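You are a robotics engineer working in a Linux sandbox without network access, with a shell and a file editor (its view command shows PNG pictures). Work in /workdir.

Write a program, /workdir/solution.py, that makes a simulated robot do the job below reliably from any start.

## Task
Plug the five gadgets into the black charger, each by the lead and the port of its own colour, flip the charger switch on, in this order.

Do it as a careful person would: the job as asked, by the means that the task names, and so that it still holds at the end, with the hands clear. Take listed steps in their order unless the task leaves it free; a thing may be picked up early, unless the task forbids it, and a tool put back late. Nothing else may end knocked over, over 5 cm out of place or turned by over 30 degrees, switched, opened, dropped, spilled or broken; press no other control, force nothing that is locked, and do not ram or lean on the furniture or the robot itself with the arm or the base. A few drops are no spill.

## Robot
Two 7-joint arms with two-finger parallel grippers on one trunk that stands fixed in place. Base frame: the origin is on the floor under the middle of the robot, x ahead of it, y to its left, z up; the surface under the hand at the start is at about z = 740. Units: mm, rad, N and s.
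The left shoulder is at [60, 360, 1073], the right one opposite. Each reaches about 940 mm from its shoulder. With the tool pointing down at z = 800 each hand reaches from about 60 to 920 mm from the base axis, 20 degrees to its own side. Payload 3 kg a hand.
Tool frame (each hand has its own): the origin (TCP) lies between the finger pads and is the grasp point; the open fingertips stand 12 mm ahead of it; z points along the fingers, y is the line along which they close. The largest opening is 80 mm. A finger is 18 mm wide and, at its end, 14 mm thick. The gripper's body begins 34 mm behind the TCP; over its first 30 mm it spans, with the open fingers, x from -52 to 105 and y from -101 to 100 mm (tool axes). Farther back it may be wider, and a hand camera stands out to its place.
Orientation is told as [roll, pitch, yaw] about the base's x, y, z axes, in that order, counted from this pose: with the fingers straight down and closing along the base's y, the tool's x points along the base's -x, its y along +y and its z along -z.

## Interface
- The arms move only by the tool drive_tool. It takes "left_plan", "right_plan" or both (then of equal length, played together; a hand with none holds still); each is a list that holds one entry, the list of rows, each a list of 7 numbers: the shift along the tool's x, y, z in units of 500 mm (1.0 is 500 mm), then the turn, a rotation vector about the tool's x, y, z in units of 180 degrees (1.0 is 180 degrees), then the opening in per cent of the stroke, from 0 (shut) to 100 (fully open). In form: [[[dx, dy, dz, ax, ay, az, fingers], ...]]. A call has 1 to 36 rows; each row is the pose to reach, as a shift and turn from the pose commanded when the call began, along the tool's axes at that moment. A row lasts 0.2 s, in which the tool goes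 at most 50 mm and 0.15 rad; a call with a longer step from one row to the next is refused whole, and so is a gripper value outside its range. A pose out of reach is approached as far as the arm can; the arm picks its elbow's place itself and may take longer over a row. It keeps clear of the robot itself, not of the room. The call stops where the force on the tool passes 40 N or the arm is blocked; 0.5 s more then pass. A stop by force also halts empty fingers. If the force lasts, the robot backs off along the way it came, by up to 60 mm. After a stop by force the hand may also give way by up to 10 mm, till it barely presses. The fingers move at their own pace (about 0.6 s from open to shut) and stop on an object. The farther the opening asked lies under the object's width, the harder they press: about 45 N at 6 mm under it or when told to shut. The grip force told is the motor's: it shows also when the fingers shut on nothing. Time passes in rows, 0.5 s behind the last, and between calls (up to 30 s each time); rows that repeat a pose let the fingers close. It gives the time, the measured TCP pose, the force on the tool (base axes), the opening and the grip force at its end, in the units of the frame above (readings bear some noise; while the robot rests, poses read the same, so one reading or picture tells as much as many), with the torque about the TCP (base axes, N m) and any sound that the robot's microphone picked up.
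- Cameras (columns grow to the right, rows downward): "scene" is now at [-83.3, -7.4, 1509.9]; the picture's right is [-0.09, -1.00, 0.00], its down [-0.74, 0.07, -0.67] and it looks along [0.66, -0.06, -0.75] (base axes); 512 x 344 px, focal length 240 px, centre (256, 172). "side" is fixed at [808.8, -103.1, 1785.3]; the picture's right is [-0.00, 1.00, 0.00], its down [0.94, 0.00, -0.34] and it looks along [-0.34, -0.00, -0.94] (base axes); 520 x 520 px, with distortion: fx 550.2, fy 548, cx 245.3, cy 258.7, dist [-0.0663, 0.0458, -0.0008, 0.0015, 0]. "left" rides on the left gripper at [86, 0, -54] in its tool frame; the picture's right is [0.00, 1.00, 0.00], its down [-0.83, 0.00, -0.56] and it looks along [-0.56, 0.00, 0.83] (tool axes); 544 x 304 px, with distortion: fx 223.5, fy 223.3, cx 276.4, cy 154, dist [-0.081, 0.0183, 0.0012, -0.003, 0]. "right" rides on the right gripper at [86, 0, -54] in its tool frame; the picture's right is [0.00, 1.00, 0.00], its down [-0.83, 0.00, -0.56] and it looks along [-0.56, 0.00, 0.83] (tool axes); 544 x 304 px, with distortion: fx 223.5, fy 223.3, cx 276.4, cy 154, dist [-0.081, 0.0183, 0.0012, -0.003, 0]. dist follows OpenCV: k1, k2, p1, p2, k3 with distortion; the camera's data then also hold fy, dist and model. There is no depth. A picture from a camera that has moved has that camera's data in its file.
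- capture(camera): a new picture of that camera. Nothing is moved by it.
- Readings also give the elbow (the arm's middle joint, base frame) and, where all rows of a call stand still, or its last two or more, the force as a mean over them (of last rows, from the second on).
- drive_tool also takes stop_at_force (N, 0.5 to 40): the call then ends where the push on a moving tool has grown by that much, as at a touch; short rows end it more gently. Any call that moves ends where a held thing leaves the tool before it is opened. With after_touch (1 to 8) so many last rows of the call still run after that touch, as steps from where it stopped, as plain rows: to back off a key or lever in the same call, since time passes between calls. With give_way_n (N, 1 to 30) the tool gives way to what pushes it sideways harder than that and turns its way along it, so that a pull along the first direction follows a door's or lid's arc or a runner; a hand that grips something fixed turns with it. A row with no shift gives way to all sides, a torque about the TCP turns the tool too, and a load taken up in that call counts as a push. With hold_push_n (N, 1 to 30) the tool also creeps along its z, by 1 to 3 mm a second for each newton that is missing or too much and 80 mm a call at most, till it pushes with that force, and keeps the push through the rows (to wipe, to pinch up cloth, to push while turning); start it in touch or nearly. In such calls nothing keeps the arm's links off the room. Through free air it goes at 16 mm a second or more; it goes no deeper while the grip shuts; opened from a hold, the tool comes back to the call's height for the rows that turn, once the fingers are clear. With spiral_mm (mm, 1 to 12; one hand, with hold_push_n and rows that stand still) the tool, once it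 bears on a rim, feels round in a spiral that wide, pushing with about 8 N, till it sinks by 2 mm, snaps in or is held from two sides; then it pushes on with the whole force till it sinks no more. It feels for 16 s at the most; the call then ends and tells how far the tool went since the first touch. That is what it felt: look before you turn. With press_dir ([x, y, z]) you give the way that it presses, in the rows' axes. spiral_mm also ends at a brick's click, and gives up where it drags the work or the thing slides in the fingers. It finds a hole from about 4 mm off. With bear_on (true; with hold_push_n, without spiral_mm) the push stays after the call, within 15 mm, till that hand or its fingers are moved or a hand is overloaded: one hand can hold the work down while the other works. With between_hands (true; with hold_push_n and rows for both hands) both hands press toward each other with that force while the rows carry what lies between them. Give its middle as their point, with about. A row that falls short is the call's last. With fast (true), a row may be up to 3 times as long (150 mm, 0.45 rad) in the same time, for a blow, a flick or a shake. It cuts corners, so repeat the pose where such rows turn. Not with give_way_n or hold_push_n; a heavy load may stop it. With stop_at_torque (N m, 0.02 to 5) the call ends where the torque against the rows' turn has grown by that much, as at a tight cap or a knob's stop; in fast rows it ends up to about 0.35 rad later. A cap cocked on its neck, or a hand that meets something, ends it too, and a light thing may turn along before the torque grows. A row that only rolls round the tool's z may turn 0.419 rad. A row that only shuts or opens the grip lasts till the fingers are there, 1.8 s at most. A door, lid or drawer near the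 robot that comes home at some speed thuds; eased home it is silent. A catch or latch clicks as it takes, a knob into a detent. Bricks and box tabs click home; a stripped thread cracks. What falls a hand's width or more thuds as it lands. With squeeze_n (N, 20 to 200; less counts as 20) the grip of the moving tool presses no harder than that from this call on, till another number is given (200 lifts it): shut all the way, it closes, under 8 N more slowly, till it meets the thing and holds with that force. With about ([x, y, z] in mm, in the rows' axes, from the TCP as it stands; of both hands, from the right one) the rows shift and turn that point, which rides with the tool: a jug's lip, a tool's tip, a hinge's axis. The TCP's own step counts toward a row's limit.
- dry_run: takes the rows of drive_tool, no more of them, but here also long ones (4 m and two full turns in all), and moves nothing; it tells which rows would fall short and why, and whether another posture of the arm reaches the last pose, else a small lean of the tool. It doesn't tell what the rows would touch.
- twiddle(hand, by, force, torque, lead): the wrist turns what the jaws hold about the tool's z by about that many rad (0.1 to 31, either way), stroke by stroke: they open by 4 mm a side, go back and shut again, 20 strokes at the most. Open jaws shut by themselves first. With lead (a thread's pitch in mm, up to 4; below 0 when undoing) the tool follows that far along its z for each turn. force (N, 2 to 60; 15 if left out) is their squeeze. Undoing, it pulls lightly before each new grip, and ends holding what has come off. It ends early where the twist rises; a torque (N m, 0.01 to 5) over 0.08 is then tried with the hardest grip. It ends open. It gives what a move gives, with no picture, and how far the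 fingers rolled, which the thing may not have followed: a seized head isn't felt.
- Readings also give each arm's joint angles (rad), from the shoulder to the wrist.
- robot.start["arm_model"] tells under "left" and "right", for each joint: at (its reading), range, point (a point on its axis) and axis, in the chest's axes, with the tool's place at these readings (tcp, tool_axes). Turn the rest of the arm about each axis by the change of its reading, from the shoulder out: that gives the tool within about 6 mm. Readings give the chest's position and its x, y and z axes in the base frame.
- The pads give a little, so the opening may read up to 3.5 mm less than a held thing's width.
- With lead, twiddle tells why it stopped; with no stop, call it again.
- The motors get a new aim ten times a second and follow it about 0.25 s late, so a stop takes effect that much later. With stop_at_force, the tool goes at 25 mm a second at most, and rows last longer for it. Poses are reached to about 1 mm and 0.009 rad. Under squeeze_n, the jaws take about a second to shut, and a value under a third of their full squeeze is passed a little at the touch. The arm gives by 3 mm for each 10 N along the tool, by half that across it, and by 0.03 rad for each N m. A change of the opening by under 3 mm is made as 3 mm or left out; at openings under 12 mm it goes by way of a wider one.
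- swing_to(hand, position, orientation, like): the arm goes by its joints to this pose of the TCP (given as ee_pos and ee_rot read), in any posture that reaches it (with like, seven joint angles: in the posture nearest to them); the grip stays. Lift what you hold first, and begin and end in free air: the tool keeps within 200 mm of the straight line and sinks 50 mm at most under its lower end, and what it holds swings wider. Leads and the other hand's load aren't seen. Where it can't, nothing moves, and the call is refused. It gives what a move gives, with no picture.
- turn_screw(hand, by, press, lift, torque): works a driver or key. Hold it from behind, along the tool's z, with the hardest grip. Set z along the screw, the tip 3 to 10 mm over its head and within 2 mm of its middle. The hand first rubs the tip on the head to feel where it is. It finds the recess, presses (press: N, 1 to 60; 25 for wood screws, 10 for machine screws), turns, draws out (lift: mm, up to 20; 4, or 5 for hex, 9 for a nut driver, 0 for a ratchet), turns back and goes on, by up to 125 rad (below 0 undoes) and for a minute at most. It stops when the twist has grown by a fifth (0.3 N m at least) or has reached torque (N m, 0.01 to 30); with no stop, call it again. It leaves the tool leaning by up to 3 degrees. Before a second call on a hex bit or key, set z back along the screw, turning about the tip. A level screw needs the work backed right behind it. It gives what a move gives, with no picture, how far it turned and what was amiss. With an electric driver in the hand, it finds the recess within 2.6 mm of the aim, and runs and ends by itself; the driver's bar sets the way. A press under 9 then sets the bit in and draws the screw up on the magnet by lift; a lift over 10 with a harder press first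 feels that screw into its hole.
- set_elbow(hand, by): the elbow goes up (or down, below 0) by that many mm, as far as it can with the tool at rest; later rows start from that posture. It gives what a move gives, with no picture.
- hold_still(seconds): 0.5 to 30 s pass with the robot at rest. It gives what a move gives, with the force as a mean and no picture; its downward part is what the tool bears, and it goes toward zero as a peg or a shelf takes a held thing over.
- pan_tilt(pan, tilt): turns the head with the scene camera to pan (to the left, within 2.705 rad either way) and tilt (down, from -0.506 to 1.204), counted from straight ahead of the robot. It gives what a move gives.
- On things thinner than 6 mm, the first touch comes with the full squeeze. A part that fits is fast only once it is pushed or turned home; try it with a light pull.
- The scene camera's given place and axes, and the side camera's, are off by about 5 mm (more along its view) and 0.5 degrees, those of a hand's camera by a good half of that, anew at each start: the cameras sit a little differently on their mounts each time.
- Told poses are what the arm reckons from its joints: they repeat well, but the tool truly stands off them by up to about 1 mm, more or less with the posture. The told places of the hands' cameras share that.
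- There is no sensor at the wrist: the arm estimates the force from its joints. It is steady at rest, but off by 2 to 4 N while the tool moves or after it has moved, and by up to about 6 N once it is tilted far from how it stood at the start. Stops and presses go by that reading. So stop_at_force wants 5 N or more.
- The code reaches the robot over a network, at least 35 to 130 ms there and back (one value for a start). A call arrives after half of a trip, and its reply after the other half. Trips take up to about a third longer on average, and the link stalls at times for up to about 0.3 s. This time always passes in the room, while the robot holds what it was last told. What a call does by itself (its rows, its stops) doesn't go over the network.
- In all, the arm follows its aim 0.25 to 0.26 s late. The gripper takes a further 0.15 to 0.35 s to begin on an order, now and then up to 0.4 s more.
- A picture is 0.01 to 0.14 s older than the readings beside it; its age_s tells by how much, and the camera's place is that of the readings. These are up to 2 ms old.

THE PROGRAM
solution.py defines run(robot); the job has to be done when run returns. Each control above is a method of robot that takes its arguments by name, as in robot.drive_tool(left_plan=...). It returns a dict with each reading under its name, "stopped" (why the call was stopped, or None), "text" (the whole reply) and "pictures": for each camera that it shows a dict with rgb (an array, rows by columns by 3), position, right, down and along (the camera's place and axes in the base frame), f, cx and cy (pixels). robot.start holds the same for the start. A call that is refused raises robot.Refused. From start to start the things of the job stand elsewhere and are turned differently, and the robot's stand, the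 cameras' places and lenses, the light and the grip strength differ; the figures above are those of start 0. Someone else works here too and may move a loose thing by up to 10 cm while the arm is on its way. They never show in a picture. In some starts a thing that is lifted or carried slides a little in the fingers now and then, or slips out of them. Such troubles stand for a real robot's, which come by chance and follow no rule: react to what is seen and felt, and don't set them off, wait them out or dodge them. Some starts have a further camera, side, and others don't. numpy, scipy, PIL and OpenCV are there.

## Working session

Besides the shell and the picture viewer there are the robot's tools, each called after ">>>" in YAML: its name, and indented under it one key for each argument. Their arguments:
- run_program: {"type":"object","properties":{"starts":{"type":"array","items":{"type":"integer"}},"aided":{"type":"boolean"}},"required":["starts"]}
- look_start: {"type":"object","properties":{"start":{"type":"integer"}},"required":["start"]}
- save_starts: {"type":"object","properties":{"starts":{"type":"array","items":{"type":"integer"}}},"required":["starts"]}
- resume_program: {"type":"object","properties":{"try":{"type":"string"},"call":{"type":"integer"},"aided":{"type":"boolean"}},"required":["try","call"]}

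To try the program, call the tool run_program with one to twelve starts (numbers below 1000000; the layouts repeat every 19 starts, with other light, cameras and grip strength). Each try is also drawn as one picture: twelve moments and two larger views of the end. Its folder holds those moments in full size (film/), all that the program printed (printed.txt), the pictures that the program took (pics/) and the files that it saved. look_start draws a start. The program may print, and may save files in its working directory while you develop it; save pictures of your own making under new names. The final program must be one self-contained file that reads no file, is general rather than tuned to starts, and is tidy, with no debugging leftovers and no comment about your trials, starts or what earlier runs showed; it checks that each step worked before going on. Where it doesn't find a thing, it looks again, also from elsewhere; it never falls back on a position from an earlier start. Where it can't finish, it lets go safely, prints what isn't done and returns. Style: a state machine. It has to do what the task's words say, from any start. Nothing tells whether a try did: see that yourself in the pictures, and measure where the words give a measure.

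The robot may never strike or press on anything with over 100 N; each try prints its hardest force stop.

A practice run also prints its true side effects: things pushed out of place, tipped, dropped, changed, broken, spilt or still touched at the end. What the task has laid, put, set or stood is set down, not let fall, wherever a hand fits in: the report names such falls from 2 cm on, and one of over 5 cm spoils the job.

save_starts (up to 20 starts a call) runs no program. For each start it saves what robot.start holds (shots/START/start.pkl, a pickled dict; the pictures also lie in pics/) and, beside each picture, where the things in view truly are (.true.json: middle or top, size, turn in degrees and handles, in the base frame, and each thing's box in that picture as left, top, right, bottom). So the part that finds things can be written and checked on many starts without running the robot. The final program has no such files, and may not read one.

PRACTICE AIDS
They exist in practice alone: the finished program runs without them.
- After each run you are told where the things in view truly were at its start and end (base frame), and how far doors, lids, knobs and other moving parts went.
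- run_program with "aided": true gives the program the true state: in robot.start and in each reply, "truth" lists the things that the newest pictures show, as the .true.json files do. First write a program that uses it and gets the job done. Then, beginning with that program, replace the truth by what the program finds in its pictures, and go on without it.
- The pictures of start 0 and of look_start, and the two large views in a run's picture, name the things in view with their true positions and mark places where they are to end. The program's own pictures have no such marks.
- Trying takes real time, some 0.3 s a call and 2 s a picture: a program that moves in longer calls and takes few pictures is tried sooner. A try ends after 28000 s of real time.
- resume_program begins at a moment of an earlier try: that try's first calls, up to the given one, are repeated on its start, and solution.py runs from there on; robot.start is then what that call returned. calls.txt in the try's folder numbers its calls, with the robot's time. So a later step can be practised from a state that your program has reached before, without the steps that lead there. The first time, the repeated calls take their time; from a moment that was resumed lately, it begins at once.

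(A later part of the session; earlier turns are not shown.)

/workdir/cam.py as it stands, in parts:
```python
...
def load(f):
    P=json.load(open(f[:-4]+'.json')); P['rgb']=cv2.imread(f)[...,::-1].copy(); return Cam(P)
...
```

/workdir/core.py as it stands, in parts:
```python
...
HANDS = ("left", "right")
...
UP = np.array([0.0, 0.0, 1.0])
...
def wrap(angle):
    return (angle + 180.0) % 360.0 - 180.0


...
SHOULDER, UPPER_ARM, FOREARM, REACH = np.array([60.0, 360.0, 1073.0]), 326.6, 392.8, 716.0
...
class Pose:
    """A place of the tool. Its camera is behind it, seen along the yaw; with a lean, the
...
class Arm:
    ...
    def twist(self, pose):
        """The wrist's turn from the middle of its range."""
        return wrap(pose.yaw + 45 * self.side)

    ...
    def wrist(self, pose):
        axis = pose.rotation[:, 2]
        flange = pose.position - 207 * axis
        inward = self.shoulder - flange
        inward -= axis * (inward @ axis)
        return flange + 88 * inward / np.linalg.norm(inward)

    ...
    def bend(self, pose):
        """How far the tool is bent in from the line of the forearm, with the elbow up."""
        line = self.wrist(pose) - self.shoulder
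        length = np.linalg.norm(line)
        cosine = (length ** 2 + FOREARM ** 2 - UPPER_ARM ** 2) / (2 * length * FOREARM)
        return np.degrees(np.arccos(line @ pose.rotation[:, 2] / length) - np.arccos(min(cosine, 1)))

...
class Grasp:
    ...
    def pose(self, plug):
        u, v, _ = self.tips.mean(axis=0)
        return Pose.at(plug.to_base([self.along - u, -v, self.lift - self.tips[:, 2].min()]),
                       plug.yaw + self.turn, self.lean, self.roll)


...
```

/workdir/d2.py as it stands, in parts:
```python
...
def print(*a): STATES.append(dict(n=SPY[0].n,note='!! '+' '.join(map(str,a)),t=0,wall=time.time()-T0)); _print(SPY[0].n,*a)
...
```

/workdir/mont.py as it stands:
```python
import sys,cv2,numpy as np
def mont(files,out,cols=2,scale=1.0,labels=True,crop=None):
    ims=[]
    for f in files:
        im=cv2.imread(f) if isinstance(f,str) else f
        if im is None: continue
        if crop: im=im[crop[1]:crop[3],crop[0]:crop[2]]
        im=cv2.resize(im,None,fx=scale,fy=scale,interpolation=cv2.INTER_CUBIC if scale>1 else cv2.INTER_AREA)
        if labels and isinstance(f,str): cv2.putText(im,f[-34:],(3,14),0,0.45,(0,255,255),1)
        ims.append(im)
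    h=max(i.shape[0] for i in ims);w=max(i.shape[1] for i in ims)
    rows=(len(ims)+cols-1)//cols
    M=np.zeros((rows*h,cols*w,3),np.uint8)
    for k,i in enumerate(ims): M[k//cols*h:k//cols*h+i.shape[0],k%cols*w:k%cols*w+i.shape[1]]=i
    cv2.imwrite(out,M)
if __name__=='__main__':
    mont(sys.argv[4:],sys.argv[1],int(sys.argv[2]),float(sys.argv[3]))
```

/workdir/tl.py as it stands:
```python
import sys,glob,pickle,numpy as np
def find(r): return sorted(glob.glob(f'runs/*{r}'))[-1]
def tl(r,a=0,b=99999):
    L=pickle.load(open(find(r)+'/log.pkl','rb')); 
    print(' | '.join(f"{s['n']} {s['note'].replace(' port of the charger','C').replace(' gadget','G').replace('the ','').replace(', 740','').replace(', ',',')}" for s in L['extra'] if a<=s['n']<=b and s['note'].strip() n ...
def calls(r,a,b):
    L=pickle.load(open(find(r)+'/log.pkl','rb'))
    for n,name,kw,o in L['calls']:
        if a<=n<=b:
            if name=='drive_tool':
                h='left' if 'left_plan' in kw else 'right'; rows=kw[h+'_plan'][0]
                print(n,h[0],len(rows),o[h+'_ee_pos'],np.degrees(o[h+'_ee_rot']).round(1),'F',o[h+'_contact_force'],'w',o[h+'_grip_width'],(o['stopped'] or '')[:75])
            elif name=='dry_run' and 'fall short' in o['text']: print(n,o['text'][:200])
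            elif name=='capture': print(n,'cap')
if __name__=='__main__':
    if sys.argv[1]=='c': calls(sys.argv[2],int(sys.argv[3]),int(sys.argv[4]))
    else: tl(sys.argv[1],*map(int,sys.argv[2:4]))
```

View /workdir/v/a.png

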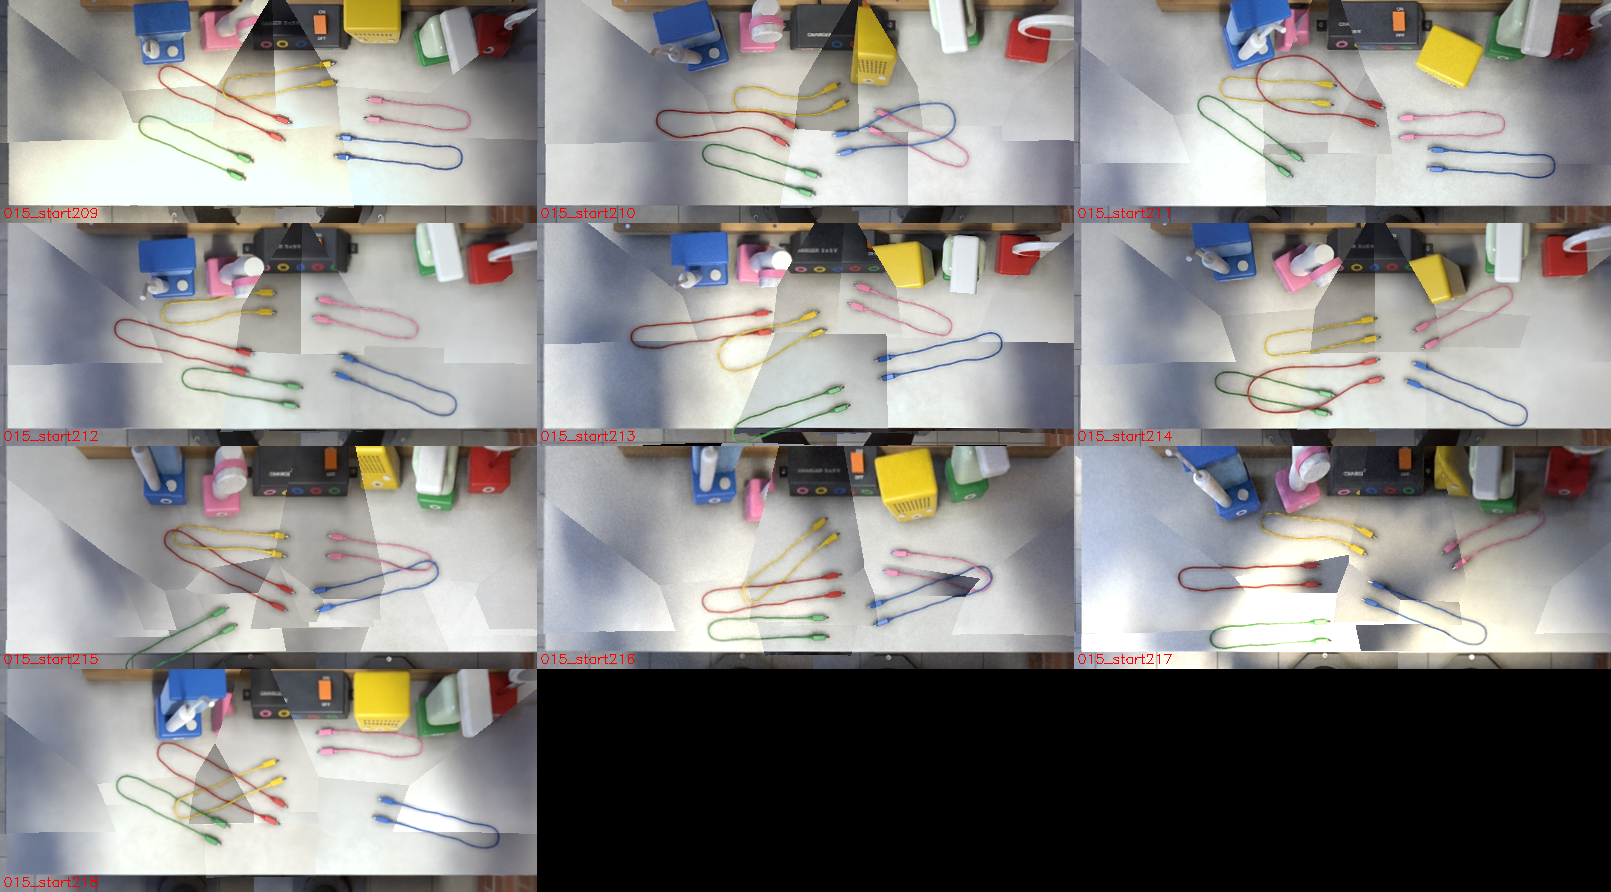

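```bash
cd /workdir && for s in 214 215 218; do echo == $s; python tl.py 015_start$s 0 99999 3800; done
```

```text
== 214
0 survey  | 30 push red right | 43 push pink left | 59 push blue left | 73 carry yellow right | 87 !! The yellowG met something on its way. | 92 carry yellow right | 103 !! The yellowG met something on its way. | 108 carry yellow right | 123 push green right | 136 push yellow right | 155 pick yellowC [561,16,-79] right | 166 insert yellowC [24,0,0,-5,1] | 197 pick yellowG [519,8,-72] right | 208 insert yellowG [28,0,0,-8,1] | 239 pick pinkC [544,-103,117] right | 250 insert pinkC [24,0,0,-5,1] | 288 !! No pink plug shows. | 288 tow pinkG None | 318 pick pinkG [433,-151,-159] right | 329 lay pinkG [434,-149,-160] [15,0,180,-10,4] | 335 pick pinkG [529,-179,-55] left | 349 insert pinkG [24,0,0,-5,1] | 380 pick redC [470,12,-77] left | 391 insert redC [24,0,0,-5,1] | 421 pick redG [432,-1,-75] right | 434 insert redG [24,0,0,-5,1] | 465 pick blueC [498,-148,46] right | 468 !! The fingers have no room at blue plug. | 468 tow blueC [499,-147,45] | 485 !! AG isn't where it was. | 485 survey  | 529 pick blueC [503,-153,45] right | 532 !! The fingers have no room at blue plug. | 532 tow blueC [504,-152,44] | 554 !! A blue plug is hard to get at. | 554 tow blueC [510,-163,-9] | 583 pick greenC [400,110,-105] left | 596 insert greenC [24,0,0,-5,1] | 624 pick greenG [334,111,-173] left | 636 lay greenG [337,110,-174] [15,0,0,-10,1] | 643 pick greenG [409,1,-55] right | 657 insert greenG [28,0,0,-8,1] | 725 pick blueC [449,70,-2] right | 736 insert blueC [24,0,0,-5,1] | 774 pick blueG [482,-142,-17] left | 787 lay blueG [481,-141,-16] [15,0,0,-10,4] | 793 pick blueG [439,16,0] left | 804 lay blueG [438,20,6] [15,0,0,-3,4] | 810 pick blueG [514,151,30] left | 821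 insert blueG [24,0,0,-5,1] | 843 inspect  | 867 !! There is no plug in redC. | 872 !! The right hand was stopped on its way. | 872 recover  | 873 survey  | 901 push red right | 910 !! The right hand was stopped on its way. | 910 recover  | 911 survey  | 939 push red right | 952 carry yellow right | 967 !! The greenG can't be brought to batten. | 967 survey  | 1002 !! AG isn't where it was. | 1002 survey  | 1036 !! AG isn't where it was. | 1036 survey  | 1079 pick redC [594,36,-47] right | 1093 lay redC [589,39,-48] [15,10,0,-10,4] | 1096 !! There is no place to lay red plug. | 1096 tow redC [589,39,-48] | 1109 !! The left hand has no free path. | 1109 recover  | 1110 survey  | 1153 pick redC [596,39,-39] right | 1166 lay redC [589,43,-37] [15,0,0,-10,4] | 1169 !! There is no place to lay red plug. | 1169 tow redC [589,43,-37] | 1191 !! A red plug is hard to get at. | 1191 tow redC [592,19,-51] | 1196 !! The left hand has no free path. | 1196 recover  | 1197 survey  | 1231 !! A red plug is hard to get at. | 1231 tow redC [593,18,-50] | 1238 !! The left hand has no free path. | 1238 recover  | 1239 survey  | 1275 !! AG isn't where it was. | 1275 survey  | 1309 !! A red plug is hard to get at. | 1309 tow redC [592,18,-50] | 1316 !! The left hand has no free path. | 1318 !! Not done: redC has no plug in it; charger isn't switched on. wall 2139
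== 215
0 survey  | 30 !! Gadgets not found: blue. | 30 survey  | 58 push green right | 70 push green right | 82 push red right | 94 push yellow right | 108 push pink left | 125 push blue left | 144 pick pinkC [673,-29,80] left | 155 insert pinkC [28,0,0,-8,1] | 184 pick pinkG [572,3,96] left | 187 !! The fingers have no room at pink plug. | 187 tow pinkG [574,1,95] | 217 pick pinkG [629,142,108] left | 228 lay pinkG [630,137,103] [15,0,180,-10,4] | 234 pick pinkG [553,292,55] left | 256 !! The left hand has no free path. | 256 recover  | 257 survey  | 300 pick pinkG [557,296,74] right | 300 !! There is no room for hand. | 300 recover  | 301 survey  | 345 pick pinkG [556,296,75] left | 358 insert pinkG [24,0,0,-5,1] | 388 pick yellowC [632,111,-101] left | 397 !! The fingers didn't get yellow plug alone. | 397 tow yellowC [633,107,-102] | 420 !! AG isn't where it was. | 420 survey  | 448 !! The pinkG can't be brought to batten. | 448 survey  | 491 pick yellowC [704,16,-104] right | 502 lay yellowC [706,16,-106] [15,-10,180,-3,1] | 505 !! There is no place to lay yellow plug. | 505 tow yellowC [706,16,-106] | 527 !! AG isn't where it was. | 527 survey  | 561 !! A yellow plug is hard to get at. | 561 tow yellowC [735,-18,-68] | 590 !! The right hand has no free path. | 590 recover  | 591 survey  | 625 pick redC [626,69,-94] right | 636 lay redC [625,70,-94] [0,0,0,-10,4] | 642 pick redC [538,37,-55] left | 655 insert redC [24,0,0,-5,1] | 684 pick redG [518,98,-87] right | 697 insert redG [24,0,0,-5,1] | 727 pick greenC [508,231,-62] right | 738 insert greenC [24,0,0,-5,1] | 776 !! No green plug shows. | 776 tow greenG None | 808 !! No green plug shows. | 808 tow greenG None | 836 !! No green plug shows. | 836 tow greenG None | 868 !! No green plug shows. | 868 tow greenG None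 | 896 !! No green plug shows. | 896 tow greenG None | 922 !! No green plug shows. | 922 tow greenG None | 951 !! No green plug shows. | 951 tow greenG None | 981 !! A green plug is hard to get at. | 981 tow greenG [750,-348,127] | 987 !! A green plug is hard to get at. | 987 tow greenG [750,-349,129] | 1002 !! A green plug is hard to get at. | 1002 tow greenG [749,-348,129] | 1008 !! A green plug is hard to get at. | 1008 tow greenG [749,-349,128] | 1023 !! A green plug is hard to get at. | 1025 !! Not done: yellowC has no plug in it; yellowG has no plug in it; greenG has no plug in it; blueC has no plug in it; blueG has no plug in it; charger isn't switched on. wall 1406
== 218
0 survey  | 30 push blue left | 44 push pink left | 55 !! The pinkG didn't slide. | 55 push blue left | 68 push green right | 83 push red right | 95 push yellow right | 107 push green right | 118 push yellow right | 131 push green right | 144 carry pink left | 158 !! The pinkG met something on its way. | 163 carry pink left | 178 push pink left | 198 pick pinkC [685,-161,93] left | 201 !! The fingers have no room at pink plug. | 201 tow pinkC [687,-157,95] | 216 pick yellowC [616,-33,-69] left | 227 insert yellowC [24,0,0,-5,1] | 257 pick yellowG [573,-52,-52] right | 270 insert yellowG [28,0,0,-8,1] | 308 pick pinkC [684,-160,93] right | 320 !! The fingers didn't get pink plug alone. | 320 tow pinkC [684,-158,94] | 326 pick blueC [534,-291,74] right | 337 insert blueC [24,0,0,-5,1] | 365 pick blueG [454,-267,129] right | 376 insert blueG [24,0,0,-5,1] | 407 !! A pink plug is hard to get at. | 407 tow pinkC [642,-161,94] | 422 pick greenC [528,-18,146] right | 426 !! The fingers have no room at green plug. | 426 tow greenC [527,-17,145] | 447 !! AG isn't where it was. | 447 survey  | 476 !! The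 pinkG can't be brought to batten. | 476 survey  | 504 !! The pinkG can't be brought to batten. | 504 survey  | 532 !! The pinkG can't be brought to batten. | 532 survey  | 560 !! The pinkG can't be brought to batten. | 560 survey  | 588 !! The pinkG can't be brought to batten. | 588 survey  | 616 !! The pinkG can't be brought to batten. | 616 survey  | 644 !! The pinkG can't be brought to batten. | 644 survey  | 672 !! The pinkG can't be brought to batten. | 672 survey  | 700 !! The pinkG can't be brought to batten. | 700 survey  | 728 !! The pinkG can't be brought to batten. | 728 survey  | 756 !! The pinkG can't be brought to batten. | 756 survey  | 784 !! The pinkG can't be brought to batten. | 784 survey  | 812 !! The pinkG can't be brought to batten. | 812 survey  | 840 !! The pinkG can't be brought to batten. | 842 !! Not done: redC has no plug in it; redG has no plug in it; pinkC has no plug in it; pinkG has no plug in it; greenC has no plug in it; greenG has no plug in it; charger isn't switched on. wall 981
```

```bash
cd /workdir && for s in 211 213 216; do echo == $s; python tl.py 015_start$s 0 99999 3000; done; cat runs/015_start213/printed.txt | tail -5; ls runs/015_start213
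```

```text
== 211
0 survey  | 30 push red right | 43 push blue left | 61 push pink left | 74 push yellow right | 90 push green right | 102 push yellow right | 120 pick yellowC [638,5,-99] right | 131 lay yellowC [638,5,-99] [15,-10,180,-10,1] | 137 pick yellowC [518,-10,-55] right | 149 insert yellowC [24,0,0,-5,1] | 177 pick yellowG [593,-7,-42] right | 188 insert yellowG [28,0,0,-8,1] | 218 pick pinkC [565,-176,92] right | 229 insert pinkC [24,0,0,-5,1] | 260 pick pinkG [527,-168,156] right | 272 lay pinkG [531,-168,154] [15,0,0,-10,1] | 278 pick pinkG [503,-85,55] left | 292 insert pinkG [24,0,0,-5,1] | 323 pick redC [572,-122,-90] left | 332 !! The fingers didn't get red plug alone. | 332 tow redC [572,-122,-90] | 365 pick redC [589,-105,-91] right | 377 lay redC [590,-105,-91] [15,0,0,-3,4] | 383 pick redC [623,-175,-55] right | 385 !! The right hand was stopped on its way. | 385 recover  | 386 survey  | 429 pick redC [622,-159,-65] left | 431 !! There is no room for hand. | 431 recover  | 432 survey  | 475 pick blueC [495,-240,86] right | 486 insert blueC [24,0,0,-5,1] | 516 pick blueG [452,-237,88] right | 527 insert blueG [24,0,0,-5,1] | 569 pick redC [622,-159,-68] right | 580 lay redC [622,-157,-69] [15,10,0,-3,1] | 586 pick redC [623,-220,-55] right | 597 insert redC [24,0,0,-5,1] | 635 pick redG [499,30,-98] right | 646 lay redG [499,30,-99] [15,0,180,4,4] | 652 pick redG [503,-85,-55] right | 668 insert redG [24,0,0,-5,1] | 698 pick greenC [484,65,-123] left | 711 insert greenC [24,0,0,-5,1] | 742 pick greenG [427,97,176] left | 760 lay greenG [429,98,176] [15,10,0,-3,1] | 774 !! The left hand has no free path. | 774 recover  | 777 survey  | 820 pick greenG [426,97,173] right | 832 lay greenG [430,96,175] [15,0,0,-3,1] | 838 pick greenG [518,125,55] right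 | 849 insert greenG [28,0,0,-8,1] | 876 inspect  | 909 switch  | 936 !! All is plugged in and on. wall 1404
== 213
0 survey  | 30 push red right | 43 push pink left | 59 push blue left | 70 push blue left | 83 carry yellow right | 101 push green right | 114 push yellow right | 133 pick yellowC [523,57,-67] right | 144 insert yellowC [28,0,0,-8,1] | 174 pick yellowG [483,40,-54] right | 185 insert yellowG [28,0,0,-8,1] | 213 pick redC [487,161,-82] right | 224 insert redC [24,0,0,-5,1] | 255 pick redG [543,165,-46] right | 258 !! The red plug isn't where it was. | 273 pick redG [543,165,-46] right | 277 !! The red plug isn't where it was. | 283 !! A red plug is hard to get at. | 283 tow redG [543,165,-46] | 315 pick redG [449,127,-79] right | 328 insert redG [24,0,0,-5,1] | 359 pick pinkC [581,-58,71] right | 371 !! The fingers didn't get pink plug alone. | 371 tow pinkC [580,-56,71] | 397 pick pinkC [587,-58,70] right | 409 !! The fingers didn't get pink plug alone. | 409 tow pinkC [584,-57,69] | 429 !! A pink plug is hard to get at. | 429 tow pinkC [545,-27,45] | 458 pick pinkC [542,-18,49] right | 469 lay pinkC [540,-17,49] [15,-10,0,4,1] | 475 pick pinkC [524,119,55] left | 489 insert pinkC [24,0,0,-5,1] | 528 !! No pink plug shows. | 528 tow pinkG None | 572 !! The right hand has no free path. | 572 recover  | 573 survey  | 629 !! A pink plug is hard to get at. | 629 tow pinkG [593,-41,172] | 651 pick pinkG [498,103,-37] right | 662 lay pinkG [498,102,-39] [15,0,0,-10,4] | 668 pick pinkG [419,89,-55] left | 683 insert pinkG [24,0,0,-5,1] | 714 pick blueC [407,-131,85] left | 725 lay blueC [408,-131,85] [15,0,0,-10,4] | 731 pick blueC [479,-31,55] right | 746 insert blueC [24,0,0,-5,1] | 805 !! The plug doesn't go into blueC. | 805 lay blueC [514,-1,0] [24,0,0,-5,1]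 | 811 pick blueC [524,-1,0] right | 822 insert blueC [24,0,0,-5,1] | 862 pick blueG [434,-100,94] right | 873 lay blueG [433,-96,93] [15,0,0,-10,4] | 879 pick blueG [419,74,55] left | 893 insert blueG [24,0,0,-5,1] | 922 pick greenC [356,5,-71] left | 933 insert greenC [24,0,0,-5,1] | 963 pick greenG [299,-25,-119] left | 966 !! The fingers have no room at green plug. | 966 tow greenG [301,-23,-119] | 981 pick greenG [299,-24,-119] left | 984 !! The fingers have no room at green plug. | 984 tow greenG [301,-23,-119] | 1009 !! A green plug is hard to get at. | 1009 tow greenG [373,-258,-170] | 1038 pick greenG [423,-362,-149] right | 1050 lay greenG [425,-360,-150] [15,0,180,-3,1] | 1056 pick greenG [404,-301,-55] right | 1078 !! The right hand has no free path. | 1078 recover  | 1079 survey  | 1123 pick greenG [404,-304,-90] left | 1137 insert greenG [28,0,0,-8,1] | 1160 inspect  | 1192 switch  | 1219 !! All is plugged in and on. wall 1839
== 216
0 survey  | 30 push pink left | 46 push blue left | 59 carry yellow right | 77 push green right | 90 push yellow right | 103 carry red right | 120 push red right | 138 pick yellowC [703,-13,-51] right | 149 insert yellowC [28,0,0,-8,1] | 178 pick yellowG [669,-41,-47] right | 189 insert yellowG [28,0,0,-8,1] | 219 pick pinkC [638,-193,87] right | 230 insert pinkC [24,0,0,-5,1] | 258 pick pinkG [583,-167,105] right | 269 lay pinkG [581,-166,105] [15,0,0,4,4] | 275 pick pinkG [644,-97,55] left | 289 insert pinkG [24,0,0,-5,1] | 318 pick redC [544,-59,-65] left | 329 lay redC [545,-55,-64] [15,0,0,-3,1] | 335 pick redC [644,-97,-55] right | 348 insert redC [24,0,0,-5,1] | 378 pick redG [548,-127,-116] right | 389 lay redG [548,-123,-116] [15,0,180,-3,4] | 395 pick redG [584,-217,-55] right | 414 !! The fingers have no room at red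 plug. | 414 tow redG [583,-217,-56] | 446 pick redG [492,-306,-65] right | 457 insert redG [24,0,0,-5,1] | 487 pick blueC [618,-163,-92] right | 490 !! The blue plug isn't where it was. | 505 pick blueC [618,-163,-92] right | 519 !! The fingers didn't get blue plug alone. | 519 tow blueC [616,-161,-91] | 541 pick greenC [498,-7,-90] right | 553 insert greenC [24,0,0,-5,1] | 584 pick greenG [453,-11,-89] right | 595 insert greenG [28,0,0,-8,1] | 624 !! A blue plug is hard to get at. | 624 tow blueC [414,7,-107] | 656 pick blueC [569,201,103] right | 669 insert blueC [24,0,0,-5,1] | 708 pick blueG [416,-113,95] left | 713 !! The blue plug isn't where it was. | 728 !! No blue plug shows. | 728 tow blueG None | 760 !! A blue plug is hard to get at. | 760 tow blueG [433,50,-170] | 783 pick blueG [515,165,169] left | 794 lay blueG [514,167,171] [15,0,180,-3,1] | 800 pick blueG [554,233,55] left | 817 lay blueG [553,210,89] [15,0,0,-3,1] | 823 pick blueG [599,263,55] left | 834 insert blueG [24,0,0,-5,1] | 858 inspect  | 890 switch  | 915 !! All is plugged in and on. wall 1863
966 The fingers have no room at the green plug.
984 The fingers have no room at the green plug.
1009 A green plug is hard to get at.
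1078 The right hand has no free path.
1219 All is plugged in and on.
calls.txt
film
film.png
log.pkl
pics
printed.txt
solution.py
```

```bash
cd /workdir && python tl.py c 015_start215 244 257; echo; python tl.py c 015_start211 758 777; echo; python tl.py c 015_start213 1066 1079; echo;  python tl.py c 015_start213 560 573; echo; python tl.py c 015_start211 380 386; echo; python tl.py c 015_start214 866 873;  python tl.py c 015_start214 905 911
```

```text
244 left hand would fall short: row 7, 8 (row 7: joint 7 at its end (1 is at the shoulder); short by 0.0 mm and 0.14 rad; another posture of the arm reaches the last pose)
245 left hand would fall short: row 7, 8 (row 7: joint 7 at its end (1 is at the shoulder); short by 0.0 mm and 0.192 rad; another posture of the arm reaches the last pose)
246 left hand would fall short: row 7, 8 (row 7: joint 7 at its end (1 is at the shoulder); short by 0.0 mm and 0.227 rad; another posture of the arm reaches the last pose)
248 left hand would fall short: row 7, 8 (row 7: joint 7 at its end (1 is at the shoulder); short by 0.0 mm and 0.087 rad; another posture of the arm reaches the last pose)
249 left hand would fall short: row 7, 8 (row 7: joint 7 at its end (1 is at the shoulder); short by 0.0 mm and 0.14 rad; another posture of the arm reaches the last pose)
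250 left hand would fall short: row 7, 8 (row 7: joint 7 at its end (1 is at the shoulder); short by 0.0 mm and 0.192 rad; another posture of the arm reaches the last pose)
251 left hand would fall short: row 7, 8 (row 7: joint 7 at its end (1 is at the shoulder); short by 0.0 mm and 0.227 rad; another posture of the arm reaches the last pose)
253 left hand would fall short: row 7, 8 (row 7: joint 7 at its end (1 is at the shoulder); short by 0.0 mm and 0.087 rad; another posture of the arm reaches the last pose)
254 left hand would fall short: row 7, 8 (row 7: joint 7 at its end (1 is at the shoulder); short by 0.0 mm and 0.14 rad; another posture of the arm reaches the last pose)
255 left hand would fall short: row 7, 8 (row 7: joint 7 at its end (1 is at the shoulder); short by 0.0 mm and 0.192 rad; another posture of the arm reaches the last pose)
256 left hand would fall short: row 7, 8 (row 7: joint 7 at its end (1 is at the shoulder); short by 0.0 mm and 0.227 rad; another posture of the arm reaches the last pose)
257 l 3 [525.0, 252.0, 864.3] [-1.000e-01  5.000e+00 -1.253e+02] F [-0.1, 2.0, -1.6] w 24.4 

758 l 1 [435.6, 98.7, 759.6] [ 10.  -15.  175.8] F [-0.5, 0.6, 1.8] w 24.2 
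759 l 6 [435.5, 98.7, 759.6] [ 10.  -15.  175.8] F [-1.1, 0.3, 1.3] w 10.9 
760 l 3 [435.2, 98.9, 804.3] [ 10.  -15.  175.8] F [-1.4, -0.1, -1.9] w 10.9 
761 left hand would fall short: row 6, 7 (row 6: joint 7 at its end (1 is at the shoulder); short by 3.0 mm and 0.628 rad; another posture of the arm reaches the last pose)
762 left hand would fall short: row 6, 7 (row 6: joint 2, 7 at its end (1 is at the shoulder); short by 3.0 mm and 0.628 rad; another posture of the arm reaches the last pose)
763 left hand would fall short: row 6, 7 (row 6: joint 2, 7 at its end (1 is at the shoulder); short by 4.0 mm and 0.611 rad; another posture of the arm reaches the last pose)
764 left hand would fall short: row 6, 7 (row 6: joint 2, 7 at its end (1 is at the shoulder); short by 3.0 mm and 0.593 rad; another posture of the arm reaches the last pose)
766 left hand would fall short: row 6, 7 (row 6: joint 7 at its end (1 is at the shoulder); short by 3.0 mm and 0.628 rad; another posture of the arm reaches the last pose)
767 left hand would fall short: row 6, 7 (row 6: joint 2, 7 at its end (1 is at the shoulder); short by 3.0 mm and 0.628 rad; another posture of the arm reaches the last pose)
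768 left hand would fall short: row 6, 7 (row 6: joint 2, 7 at its end (1 is at the shoulder); short by 4.0 mm and 0.611 rad; another posture of the arm reaches the last pose)
769 left hand would fall short: row 6, 7 (row 6: joint 2, 7 at its end (1 is at the shoulder); short by 3.0 mm and 0.593 rad; another posture of the arm reaches the last pose)
771 left hand would fall short: row 6, 7 (row 6: joint 7 at its end (1 is at the shoulder); short by 3.0 mm and 0.628 rad; another posture of the arm reaches the last pose)
772 left hand would fall short: row 6, 7 (row 6: joint 2, 7 at its end (1 is at the shoulder); short by 3.0 mm and 0.628 rad; another posture of the arm reaches the last pose)
773 left hand would fall short: row 6, 7 (row 6: joint 2, 7 at its end (1 is at the shoulder); short by 4.0 mm and 0.611 rad; another posture of the arm reaches the last pose)
774 left hand would fall short: row 6, 7 (row 6: joint 2, 7 at its end (1 is at the shoulder); short by 3.0 mm and 0.593 rad; another posture of the arm reaches the last pose)
775 l 12 [435.5, 99.0, 759.5] [ 10.  -15.  175.8] F [-1.6, -2.0, 0.8] w 10.9 
776 l 6 [435.5, 99.0, 759.5] [ 10.  -15.  175.8] F [-1.5, -2.1, 0.7] w 23.9 
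777 l 3 [447.6, 106.3, 801.6] [ 10.  -15.  175.8] F [0.2, -0.2, -1.3] w 23.9 

1066 right hand would fall short: row 1, 2, 3, 4, 5, 6, 7, 8 (row 1: the arm would meet the robot's body; short by 47.0 mm and 0.0 rad; another posture of the arm reaches the last pose)
1067 right hand would fall short: row 1, 2, 3, 4, 5, 6, 7, 8 (row 1: the arm would meet the robot's body; short by 99.0 mm and 0.0 rad; another posture of the arm reaches the last pose)
1068 right hand would fall short: row 1, 2, 3, 4, 5, 6, 7, 8 (row 1: the arm would meet the robot's body; short by 206.0 mm and 0.0 rad; another posture of the arm reaches the last pose)
1070 right hand would fall short: row 7 (row 7: joint 7 at its end (1 is at the shoulder); short by 0.0 mm and 0.052 rad; another posture of the arm reaches the last pose)
1071 right hand would fall short: row 1, 2, 3, 4, 5, 6, 7, 8 (row 1: the arm would meet the robot's body; short by 33.0 mm and 0.0 rad; another posture of the arm reaches the last pose)
1072 right hand would fall short: row 1, 2, 3, 4, 5, 6, 7, 8 (row 1: the arm would meet the robot's body; short by 103.0 mm and 0.0 rad; another posture of the arm reaches the last pose)
1073 right hand would fall short: row 1, 2, 3, 4, 5, 6, 7, 8 (row 1: the arm would meet the robot's body; short by 193.0 mm and 0.0 rad; another posture of the arm reaches the last pose)
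1075 right hand would fall short: row 7 (row 7: joint 7 at its end (1 is at the shoulder); short by 0.0 mm and 0.052 rad; another posture of the arm reaches the last pose)
1076 right hand would fall short: row 1, 2, 3, 4, 5, 6, 7, 8 (row 1: the arm would meet the robot's body; short by 50.0 mm and 0.0 rad; another posture of the arm reaches the last pose)
1077 right hand would fall short: row 1, 2, 3, 4, 5, 6, 7, 8 (row 1: the arm would meet the robot's body; short by 99.0 mm and 0.0 rad; another posture of the arm reaches the last pose)
1078 right hand would fall short: row 1, 2, 3, 4, 5, 6, 7, 8 (row 1: the arm would meet the robot's body; short by 210.0 mm and 0.0 rad; another posture of the arm reaches the last pose)
1079 r 3 [377.0, -263.1, 836.2] [  0.   5. 125.] F [0.6, 1.5, -2.1] w 24.1 

561 right hand would fall short: row 7, 8 (row 7: joint 7 at its end (1 is at the shoulder); short by 1.0 mm and 0.942 rad; another posture of the arm reaches the last pose)
562 right hand would fall short: row 7, 8 (row 7: joint 7 at its end (1 is at the shoulder); short by 1.0 mm and 0.925 rad; another posture of the arm reaches the last pose)
563 right hand would fall short: row 7, 8 (row 7: joint 7 at its end (1 is at the shoulder); short by 1.0 mm and 0.942 rad; another posture of the arm reaches the last pose)
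564 right hand would fall short: row 7, 8 (row 7: joint 7 at its end (1 is at the shoulder); short by 0.0 mm and 0.925 rad; another posture of the arm reaches the last pose)
565 right hand would fall short: row 7, 8 (row 7: joint 7 at its end (1 is at the shoulder); short by 1.0 mm and 0.803 rad; another posture of the arm reaches the last pose)
566 right hand would fall short: row 7, 8 (row 7: joint 7 at its end (1 is at the shoulder); short by 0.0 mm and 0.82 rad; another posture of the arm reaches the last pose)
567 right hand would fall short: row 7, 8 (row 7: joint 2, 7 at its end (1 is at the shoulder); short by 1.0 mm and 0.925 rad; another posture of the arm reaches the last pose)
568 right hand would fall short: row 7, 8 (row 7: joint 2, 7 at its end (1 is at the shoulder); short by 1.0 mm and 0.925 rad; another posture of the arm reaches the last pose)
569 right hand would fall short: row 7, 8 (row 7: joint 7 at its end (1 is at the shoulder); short by 1.0 mm and 0.82 rad; another posture of the arm reaches the last pose)
570 right hand would fall short: row 7, 8 (row 7: joint 2, 7 at its end (1 is at the shoulder); short by 2.0 mm and 0.908 rad; another posture of the arm reaches the last pose)
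571 right hand would fall short: row 7, 8 (row 7: joint 2, 7 at its end (1 is at the shoulder); short by 2.0 mm and 0.925 rad; another posture of the arm reaches the last pose)
572 right hand would fall short: row 7, 8 (row 7: joint 2, 7 at its end (1 is at the shoulder); short by 1.0 mm and 0.785 rad; another posture of the arm reaches the last pose)
573 r 3 [536.7, -39.5, 864.3] [   0.     4.9 -180. ] F [2.0, -0.3, -1.8] w 23.6 

380 r 6 [616.6, -158.9, 773.1] [  0.3 -14.5 -53.6] F [16.4, 24.1, -0.9] w 11.2 
381 r 3 [616.9, -158.7, 762.1] [  0.3 -14.4 -53.6] F [15.5, 22.8, 3.1] w 11.2 
382 r 6 [619.6, -151.7, 765.9] [  0.8 -14.3 -53.7] F [0.6, 0.7, -1.2] w 23.9 
383 r 3 [607.5, -156.7, 799.9] [ -0.4 -14.7 -53.7] F [10.5, 12.9, -6.0] w 25.5 
385 r 6 [646.7, -215.8, 820.4] [ -0.4   4.9 -55. ] F [0.5, 0.7, 0.6] w 23.4 stopped in row 5 (right hand): the held thing left the tool; the commanded 
386 r 3 [649.0, -218.8, 864.8] [ -0.3   4.8 -55.2] F [1.1, 0.0, -0.1] w 23.4 

866 r 5 [614.3, -59.6, 872.1] [ 0.7  0.  -0.2] F [3.6, 3.6, 4.9] w 24.1 
867 cap
869 r 4 [614.8, -52.8, 871.8] [-0.1  0.1  0. ] F [2.2, -4.0, 7.7] w 23.7 
870 cap
872 r 5 [613.3, -68.0, 870.0] [ 0.3  0.1 -0.1] F [-1.1, -1.0, -0.2] w 23.7 stopped in row 4 (right hand): the force on the tool passed its limit at 40
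873 r 3 [613.4, -68.5, 915.2] [ 0.1  0.1 -0.1] F [-0.2, 0.2, -0.7] w 23.7 
906 r 9 [614.8, -312.4, 818.4] [ -0.1 -39.9 -44.3] F [-0.1, -0.8, -2.4] w 35.7 
907 r 3 [629.5, -325.7, 778.1] [  0.  -39.8 -44.3] F [-0.4, -0.3, -0.6] w 35.7 
908 r 22 [640.7, -366.5, 777.9] [  0.1 -39.9 -25.9] F [-2.7, 2.2, -1.3] w 35.7 
909 r 22 [647.8, -395.8, 779.8] [ -0.2 -39.5 -10.6] F [-7.2, 1.8, 0.1] w 35.7 
910 r 4 [646.6, -396.0, 780.6] [ -0.1 -39.6 -10.9] F [-0.7, 0.5, -1.5] w 35.7 
911 r 3 [618.1, -390.0, 815.2] [ -0.1 -39.2 -10.9] F [-0.4, -1.1, -0.9] w 35.7 
```

```bash
cd /workdir && cat > t25.py <<'E'
from dev import *
L=pickle.load(open('runs/015_start213/log.pkl','rb'))
for h in HANDS:
    M=L['start']['arm_model'][h]
    print(h, M if h=='left' else [j['range'] for j in M['joints']] if 'joints' in M else '')
class R: pass
D=[]
for f in glob.glob('runs/015*/log.pkl'):
    L=pickle.load(open(f,'rb'))
    for n,name,kw,o in L['calls']:
        if name=='drive_tool':
            h='left' if 'left_plan' in kw else 'right'
            D.append((h=='left',*o[h+'_ee_pos'],*np.degrees(o[h+'_ee_rot']),*o[h+'_joint angles'],*o[h+'_elbow']))
np.save('v/kin.npy',np.array(D)); print(len(D))
E
python t25.py
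```

```text
left {'at': [0.19967, -0.13474, 0.09599, 2.11708, 0.01414, 1.1589, 0.2892], 'range': [[-2.86234, 2.86234], [-1.72788, 1.72788], [-2.86234, 2.86234], [0.10472, 3.03687], [-2.86234, 2.86234], [-0.57596, 3.12414], [-3.64774, 2.07694]], 'point': [[60.0, 360.0, 0.0], [60.0, 360.0, 0.0], [18.4, 368.4, 313.1], [96.6, 344.5, 324.2], [465.1, 233.6, 246.0], [465.1, 233.6, 246.0], [549.5, 208.5, 139.0]], 'axis': [[0.0, 0.0, -1.0], [0.1984, 0.9801, 0.0], [0.1317, -0.0267, -0.9909], [0.2907, 0.9567, 0.0129], [-0.8782, 0.2614, 0.4005], [0.2853, 0.9585, -0.0001], [0.0002, 0.0, 1.0]], 'slides': [False, False, False, False, False, False, False], 'tcp': [549.4, 208.5, 39.0], 'tool_axes': [[-1.0, 0.0001, 0.0002], [0.0001, 1.0, 0.0], [-0.0002, 0.0, -1.0]]}
right 
6272
```

```bash
cd /workdir && cat > t26.py <<'E'
from dev import *
L=pickle.load(open('runs/015_start213/log.pkl','rb')); print(L['start']['arm_model']['right']['range'])
D=np.load('v/kin.npy')
class A(Arm):
    def __init__(s,side): s.side=side; s.shoulder=SHOULDER*[1,side,1]
def q7(a,pose,elbow=None):
    w=a.wrist(pose); line=w-a.shoulder; n=np.linalg.norm(line); line=line/n
    if elbow is None:
        c=min((n*n+FOREARM**2-UPPER_ARM**2)/(2*n*FOREARM),1); up=UP-line*line[2]; up/=np.linalg.norm(up)
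        f=c*line-np.sqrt(1-c*c)*up
    else: f=w-elbow
    x,y,z=f@pose.rotation
    return np.degrees(np.arctan2(y,-x))
for left in (1,0):
    a=A(1 if left else -1); X=D[D[:,0]==left]; E=[]
    for r in X:
        p=Pose(*r[1:4],r[6],-r[5],r[4]); E.append((np.degrees(r[13]),q7(a,p),q7(a,p,r[14:17]),a.twist(p),a.bend(p),np.degrees(r[11])))
    E=np.array(E)
    for k in (1,2):
        for s in (1,-1):
            e=wrap(E[:,0]-s*E[:,k]); print(left,k,s,np.percentile(e,[1,5,25,50,75,95,99]).round(0))
    print('q7 range',np.percentile(E[:,0],[0,1,5,50,95,99,100]))
    m=np.abs(E[:,3])>100
    print(np.c_[E[m][::max(1,m.sum()//25)],X[m][::max(1,m.sum()//25),1:7]].round(0))
E
python t26.py
```

```text
[[-2.86234, 2.86234], [-1.72788, 1.72788], [-2.86234, 2.86234], [0.10472, 3.03687], [-2.86234, 2.86234], [-0.57596, 3.12414], [-3.64774, 2.07694]]
1 1 1 [-174. -141.  -30.   39.   92.  158.  169.]
1 1 -1 [-117.  -62.  -18.    0.   16.   49.  148.]
1 2 1 [-175. -156.  -31.   22.   91.  167.  178.]
1 2 -1 [-6. -4. -1.  0.  2.  4.  7.]
q7 range [-169.88 -144.6   -84.63   24.41  106.4   117.29  119.29]
[[  79.  -70.  -79.  100.   40.   -6.  550.  156.  819.   -0.    5.   55.]
 [ 100. -124. -100.  103.   37.   -1.  519.  110.  800.   -0.  -24.   58.]
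 [ 118. -149. -122.  130.   60.   44.  406. -143.  757.    0.  -15.   85.]
 [ 112. -155. -115.  141.   52.   45.  421.   63.  756.    0.  -24.   96.]
 [ 107. -126. -112.  125.   83.   39.  671.  -44.  770.    0.  -28.   80.]
 [  74. -124.  -77.  120.   34.   30.  554.  287.  806.    0.  -24.   75.]
 [  67.  -86.  -69.  120.   47.   37.  649.  180.  820.   -0.    5.   75.]
 [  78.  -90.  -79.  105.   40.   19.  586.   56.  752.    0.    0.   60.]
 [ 110.  -97. -109.  103.   41.  -12.  460.  -51.  820.   -0.    5.   58.]
 [ 106. -131. -108.  102.   56.   15.  433.  -98.  801.    0.  -24.   57.]
 [ 105. -122. -105.  104.   46.   -1.  570.   25.  755.    0.  -24.   59.]
 [ 104. -130. -105.  108.   43.    7.  524.   48.  755.    0.  -24.   63.]
 [ 116. -112. -113.  101.   67.  -29.  636. -105.  755.    0.  -24.   56.]
 [ 105. -129. -106.  134.   38.   13.  553.  204.  754.    0.  -15.   89.]
 [  75.  -96.  -75.  100.   29.    1.  589.  248.  799.   -0.  -15.   55.]
 [ 102. -128. -103.  124.   39.    4.  596.  235.  756.    0.  -24.   79.]
 [ 107. -130. -109.  106.   56.   14.  498.  -86.  756.    0.  -24.   61.]
 [-167.  175.  166. -139.   38.   14.  436.   99.  760.   10.  -15.  176.]
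 [-167.  161.  166. -139.   82.   22.  446.  106. 1069.   10.  -15.  176.]
 [-170.  155.  168. -128.   33.   42.  349.  111.  755.    0.  -15. -173.]
 [ 101. -133. -102.  108.   33.    6.  502.  131.  756.   -0.  -24.   63.]
 [ 106. -110. -107.  135.   44.   19.  513.   75.  914.    0.   10.   90.]
 [ 119. -123. -118.  104.   63.  -13.  546. -116.  770.    0.  -24.   59.]
 [ 119.  -80. -116.  105.   29.  -54.  478.  202.  802.    0.    0.   60.]
 [ 104.  -93. -103.  105.   28.  -15.  467.   94.  764.    0.    0.   60.]
 [-122.  124.  123. -116.   46.   -9.  597.   28.  843.    0.    5. -161.]]
0 1 1 [-144.  -79.  -26.   -1.   14.   83.  143.]
0 1 -1 [-173. -152.  -38.   41.   79.  155.  176.]
0 2 1 [-6. -4. -2. -0.  1.  6.  9.]
0 2 -1 [-175. -162.  -69.   21.   83.  161.  176.]
q7 range [-209.42 -142.9  -106.65   13.58  103.99  117.48  119.29]
[[  98.  102.   99. -129.   54.    6.  626. -170.  896.   -0.    0.  -84.]
 [  81.  131.   85. -101.   51.   51.  475.   52.  770.   -0.  -28.  -56.]
 [ 116.  145.  119. -125.   69.   40.  448.  136.  755.    0.  -24.  -80.]
 [ 115.  109.  112. -105.   55.  -37.  683.  -68.  812.    0.  -24.  -60.]
 [  77.   96.   79. -100.   42.   30.  532.   45.  755.    0.    0.  -55.]
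 [ 100.  103.  100. -135.   76.    8.  811. -188.  896.    0.   -0.  -90.]
 [  80.  121.   81. -100.   17.   12.  562. -127.  762.   10.  -15.  -55.]
 [ 116.  133.  116. -126.   66.    9.  612.  -28.  769.   -0.  -28.  -81.]
 [ 105.  137.  107. -110.   45.   19.  450.   -9.  756.    0.  -24.  -65.]
 [  87.  140.   88. -110.   16.    6.  488. -296.  756.    0.  -24.  -65.]
 [ 112.  145.  114. -133.   64.   36.  495.    2.  800.    0.  -24.  -88.]
 [ -69. -112.  -71.  104.   32.  -91.  490. -142.  830.    0.    6.  149.]
 [  81.  106.   82. -101.   38.   14.  582. -103.  794.    1.  -15.  -56.]
 [  71.  129.   74. -102.   37.   48.  498.  -77.  769.   -0.  -24.  -57.]
 [  81.   84.   80. -105.   59.   -3.  782. -169.  816.    0.  -12.  -60.]
 [  91.   95.   91. -119.   56.    5.  638. -149.  896.   -0.   -0.  -74.]
 [ 100.  105.  101. -135.   60.    8.  707. -186.  894.    0.    0.  -90.]
 [ 116.  142.  117. -119.   55.   16.  429.    7.  807.    1.  -24.  -74.]
 [  99.  152.  102. -128.   22.   26.  626. -101.  763.   20.  -15.  -83.]
 [ 107.  134.  108. -127.   37.   12.  587. -103.  810.   10.  -15.  -82.]
 [ 104.  133.  104. -117.   47.    9.  538. -128.  801.    0.  -28.  -72.]
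 [-175.  172. -177.  135.   32.  -16.  523. -412.  864.   -0.    5.  180.]
 [-149. -134. -148.  101.   29.    3.  578. -400.  900.   -0.   15.  146.]
 [  86.  128.   89. -108.   56.   51.  538.   54.  755.   -0.  -24.  -63.]
 [ 116.  119.  117. -135.   42.   12.  554.  -11.  819.   -0.    5.  -90.]
 [ 101.  101.  101. -105.   28.   -1.  444.  -38.  755.    0.   -0.  -60.]]
```

```bash
cd /workdir && python tl.py 015_start209 0 99999 3000; cat ins.py; python ins.py 015_start209 | head -40
```

```text
0 survey  | 30 push green right | 44 push red right | 57 push yellow right | 70 push blue left | 86 push pink left | 104 !! AG isn't where it was. | 104 survey  | 139 pick yellowC [632,-107,-81] right | 150 lay yellowC [631,-106,-83] [15,20,0,-3,1] | 156 pick yellowC [528,-96,-55] right | 167 insert yellowC [24,0,0,-5,1] | 198 pick yellowG [590,-110,-81] right | 209 lay yellowG [589,-109,-82] [15,10,0,-3,1] | 215 pick yellowG [543,-141,-55] right | 226 insert yellowG [28,0,0,-8,1] | 256 pick pinkC [553,-217,83] right | 267 insert pinkC [24,0,0,-5,1] | 296 pick pinkG [483,-194,177] right | 308 lay pinkG [484,-190,-176] [15,0,0,-10,1] | 314 pick pinkG [573,-111,55] left | 328 insert pinkG [24,0,0,-5,1] | 361 pick redC [451,-15,-81] left | 372 insert redC [24,0,0,-5,1] | 401 pick redG [449,-149,-126] left | 404 !! The fingers have no room at red plug. | 404 tow redG [450,-148,-121] | 436 pick redG [323,-84,-131] right | 448 lay redG [327,-82,-129] [15,0,180,-3,1] | 454 pick redG [408,-81,-55] right | 470 insert redG [24,0,0,-5,1] | 531 !! The plug doesn't go into redG. | 531 lay redG [572,-462,0] [24,0,0,-5,1] | 537 pick redG [572,-411,0] right | 541 !! The red plug isn't where it was. | 591 !! The right hand has no free path. | 591 recover  | 592 survey  | 633 push red right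 | 662 pick redG [659,-421,2] right | 674 insert redG [24,0,0,-5,1] | 679 !! The ring of redG isn't where it was. | 679 recover  | 682 survey  | 711 push red right | 740 pick redG [655,-448,-151] right | 752 insert redG [24,0,0,-5,1] | 757 !! The ring of redG isn't where it was. | 757 recover  | 760 survey  | 789 push red right | 801 push red right | 829 pick redG [659,-427,3] right | 841 insert redG [24,0,0,-5,1] | 846 !! The ring of redG isn't where it was. | 846 recover  | 849 survey  | 878 push red right | 907 pick redG [652,-451,-152] right | 919 insert redG [24,0,0,-5,1] | 924 !! The ring of redG isn't where it was. | 924 recover  | 927 survey  | 956 push red right | 968 push red right | 996 !! A red plug is hard to get at. | 996 tow redG [663,-455,157] | 1032 !! The right hand has no free path. | 1032 recover  | 1033 survey  | 1086 !! A red plug is hard to get at. | 1086 tow redG [657,-433,2] | 1114 !! A red plug is hard to get at. | 1114 tow redG [666,-453,155] | 1150 !! The right hand has no free path. | 1150 recover  | 1151 survey  | 1195 !! A red plug is hard to get at. | 1195 tow redG [663,-454,158] | 1223 !! A red plug is hard to get at. | 1223 tow redG [664,-451,155] | 1242 pick redG [657,-433,2] right | 1254 insert redG [24,0,0,-5,1] | 1259 !! The ring of redG isn't where it was. | 1259 recover  | 1262 survey  | 1291 push red right | 1303 push red right | 1322 pick redG [657,-431,3] right | 1334 insert redG [24,0,0,-5,1] | 1339 !! The ring of redG isn't where it was. | 1339 recover  | 1342 survey  | 1371 push red right | 1401 !! No red plug shows. | 1401 tow redG None | 1429 !! No red plug shows. | 1429 tow redG None | 1448 pick redG [656,-433,3] right | 1460 inse wall 2103
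# ins.py runs : depth/force course of each insertion
import sys,pickle,numpy as np
from tl import find
for run in sys.argv[1:]:
    L=pickle.load(open(find(run)+'/log.pkl','rb')); S=[s for s in L['extra'] if not s['note'].startswith('!!')]
    for k,s in enumerate(S):
        if not s['note'].startswith(('insert','reseat')): continue
        end=S[k+1]['n'] if k+1<len(S) else 1e9
        C=[(n,('left' if 'left_plan' in kw else 'right'),o) for n,name,kw,o in L['calls'] if s['n']<n<=end and name=='drive_tool']
        C=[(n,o[h+'_ee_pos'],o[h+'_contact_force']) for n,h,o in C if o[h+'_ee_pos'][2]<790 and o[h+'_grip_width']<15]
        if len(C)<2: continue
        x0=C[0][1][0]+15
        w=s['note'].split()
        print(run[-3:].strip('rt'),s['n'],w[2]+('C' if 'charger' in s['note'] else 'G'),' '.join(f"{p[0]-x0:.1f}/{-f[0]:.0f}" for n,p,f in C[2:]), 'side',np.round(max([c[2] for c in C],key=lambda f:-f[0])[1:]))
209 167 yellowC -7.3/3 -5.7/6 -5.2/8 -4.7/10 -3.8/11 -3.8/11 -1.9/13 0.3/12 0.8/18 0.8/18 0.8/25 0.8/3 side [-5.  3.]
209 226 yellowG -6.8/2 -5.2/6 -4.2/10 -3.5/11 -3.5/11 -1.1/12 1.1/14 1.1/21 1.1/28 1.1/4 side [-1.  4.]
209 267 pinkC -6.3/1 -3.9/5 -2.8/7 -2.3/9 -2.1/10 1.1/9 2.0/16 2.0/18 2.1/27 1.8/3 side [-8.  5.]
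209 328 pinkG -7.1/3 -5.5/8 -4.7/10 -3.9/11 -3.8/14 -3.0/17 -2.6/18 -2.5/19 1.3/15 1.4/27 1.3/3 side [1. 5.]
209 372 redC -5.8/1 -3.6/5 -2.7/9 -2.0/11 -1.8/12 0.8/13 2.9/14 3.0/18 3.0/27 2.9/4 side [6. 4.]
209 470 redG -9.0/8 -8.6/10 -7.7/10 -7.3/12 -7.3/12 -3.9/10 -3.6/20 -3.6/30 -3.5/33 -3.5/4 -13.3/-0 -9.2/2 -6.1/3 -3.8/6 -3.4/11 -3.4/13 -3.4/19 -3.4/29 -3.4/32 -3.5/3 -11.5/-5 -11.5/0 -11.4/3 -9.3/5 -7.6/7 -6.4/6 -4.9/6 -3.6/8 -3.6/11 -3.6/20 -3.5/24 -3.5/30 -4.0/-4 -16.6/-1 -8.7/2 -4.9/2 -3.7/9 -3.3/10 -3.2/13 -3.2/20 -3.1/29 -3.1/32 -3.2/4 -13.2/-2 -8.9/2 -5.6/3 -3.5/7 -3.2/11 -3.1/21 -3.1/31 -3.1/34 -3.3/6 side [ 8. -2.]
```

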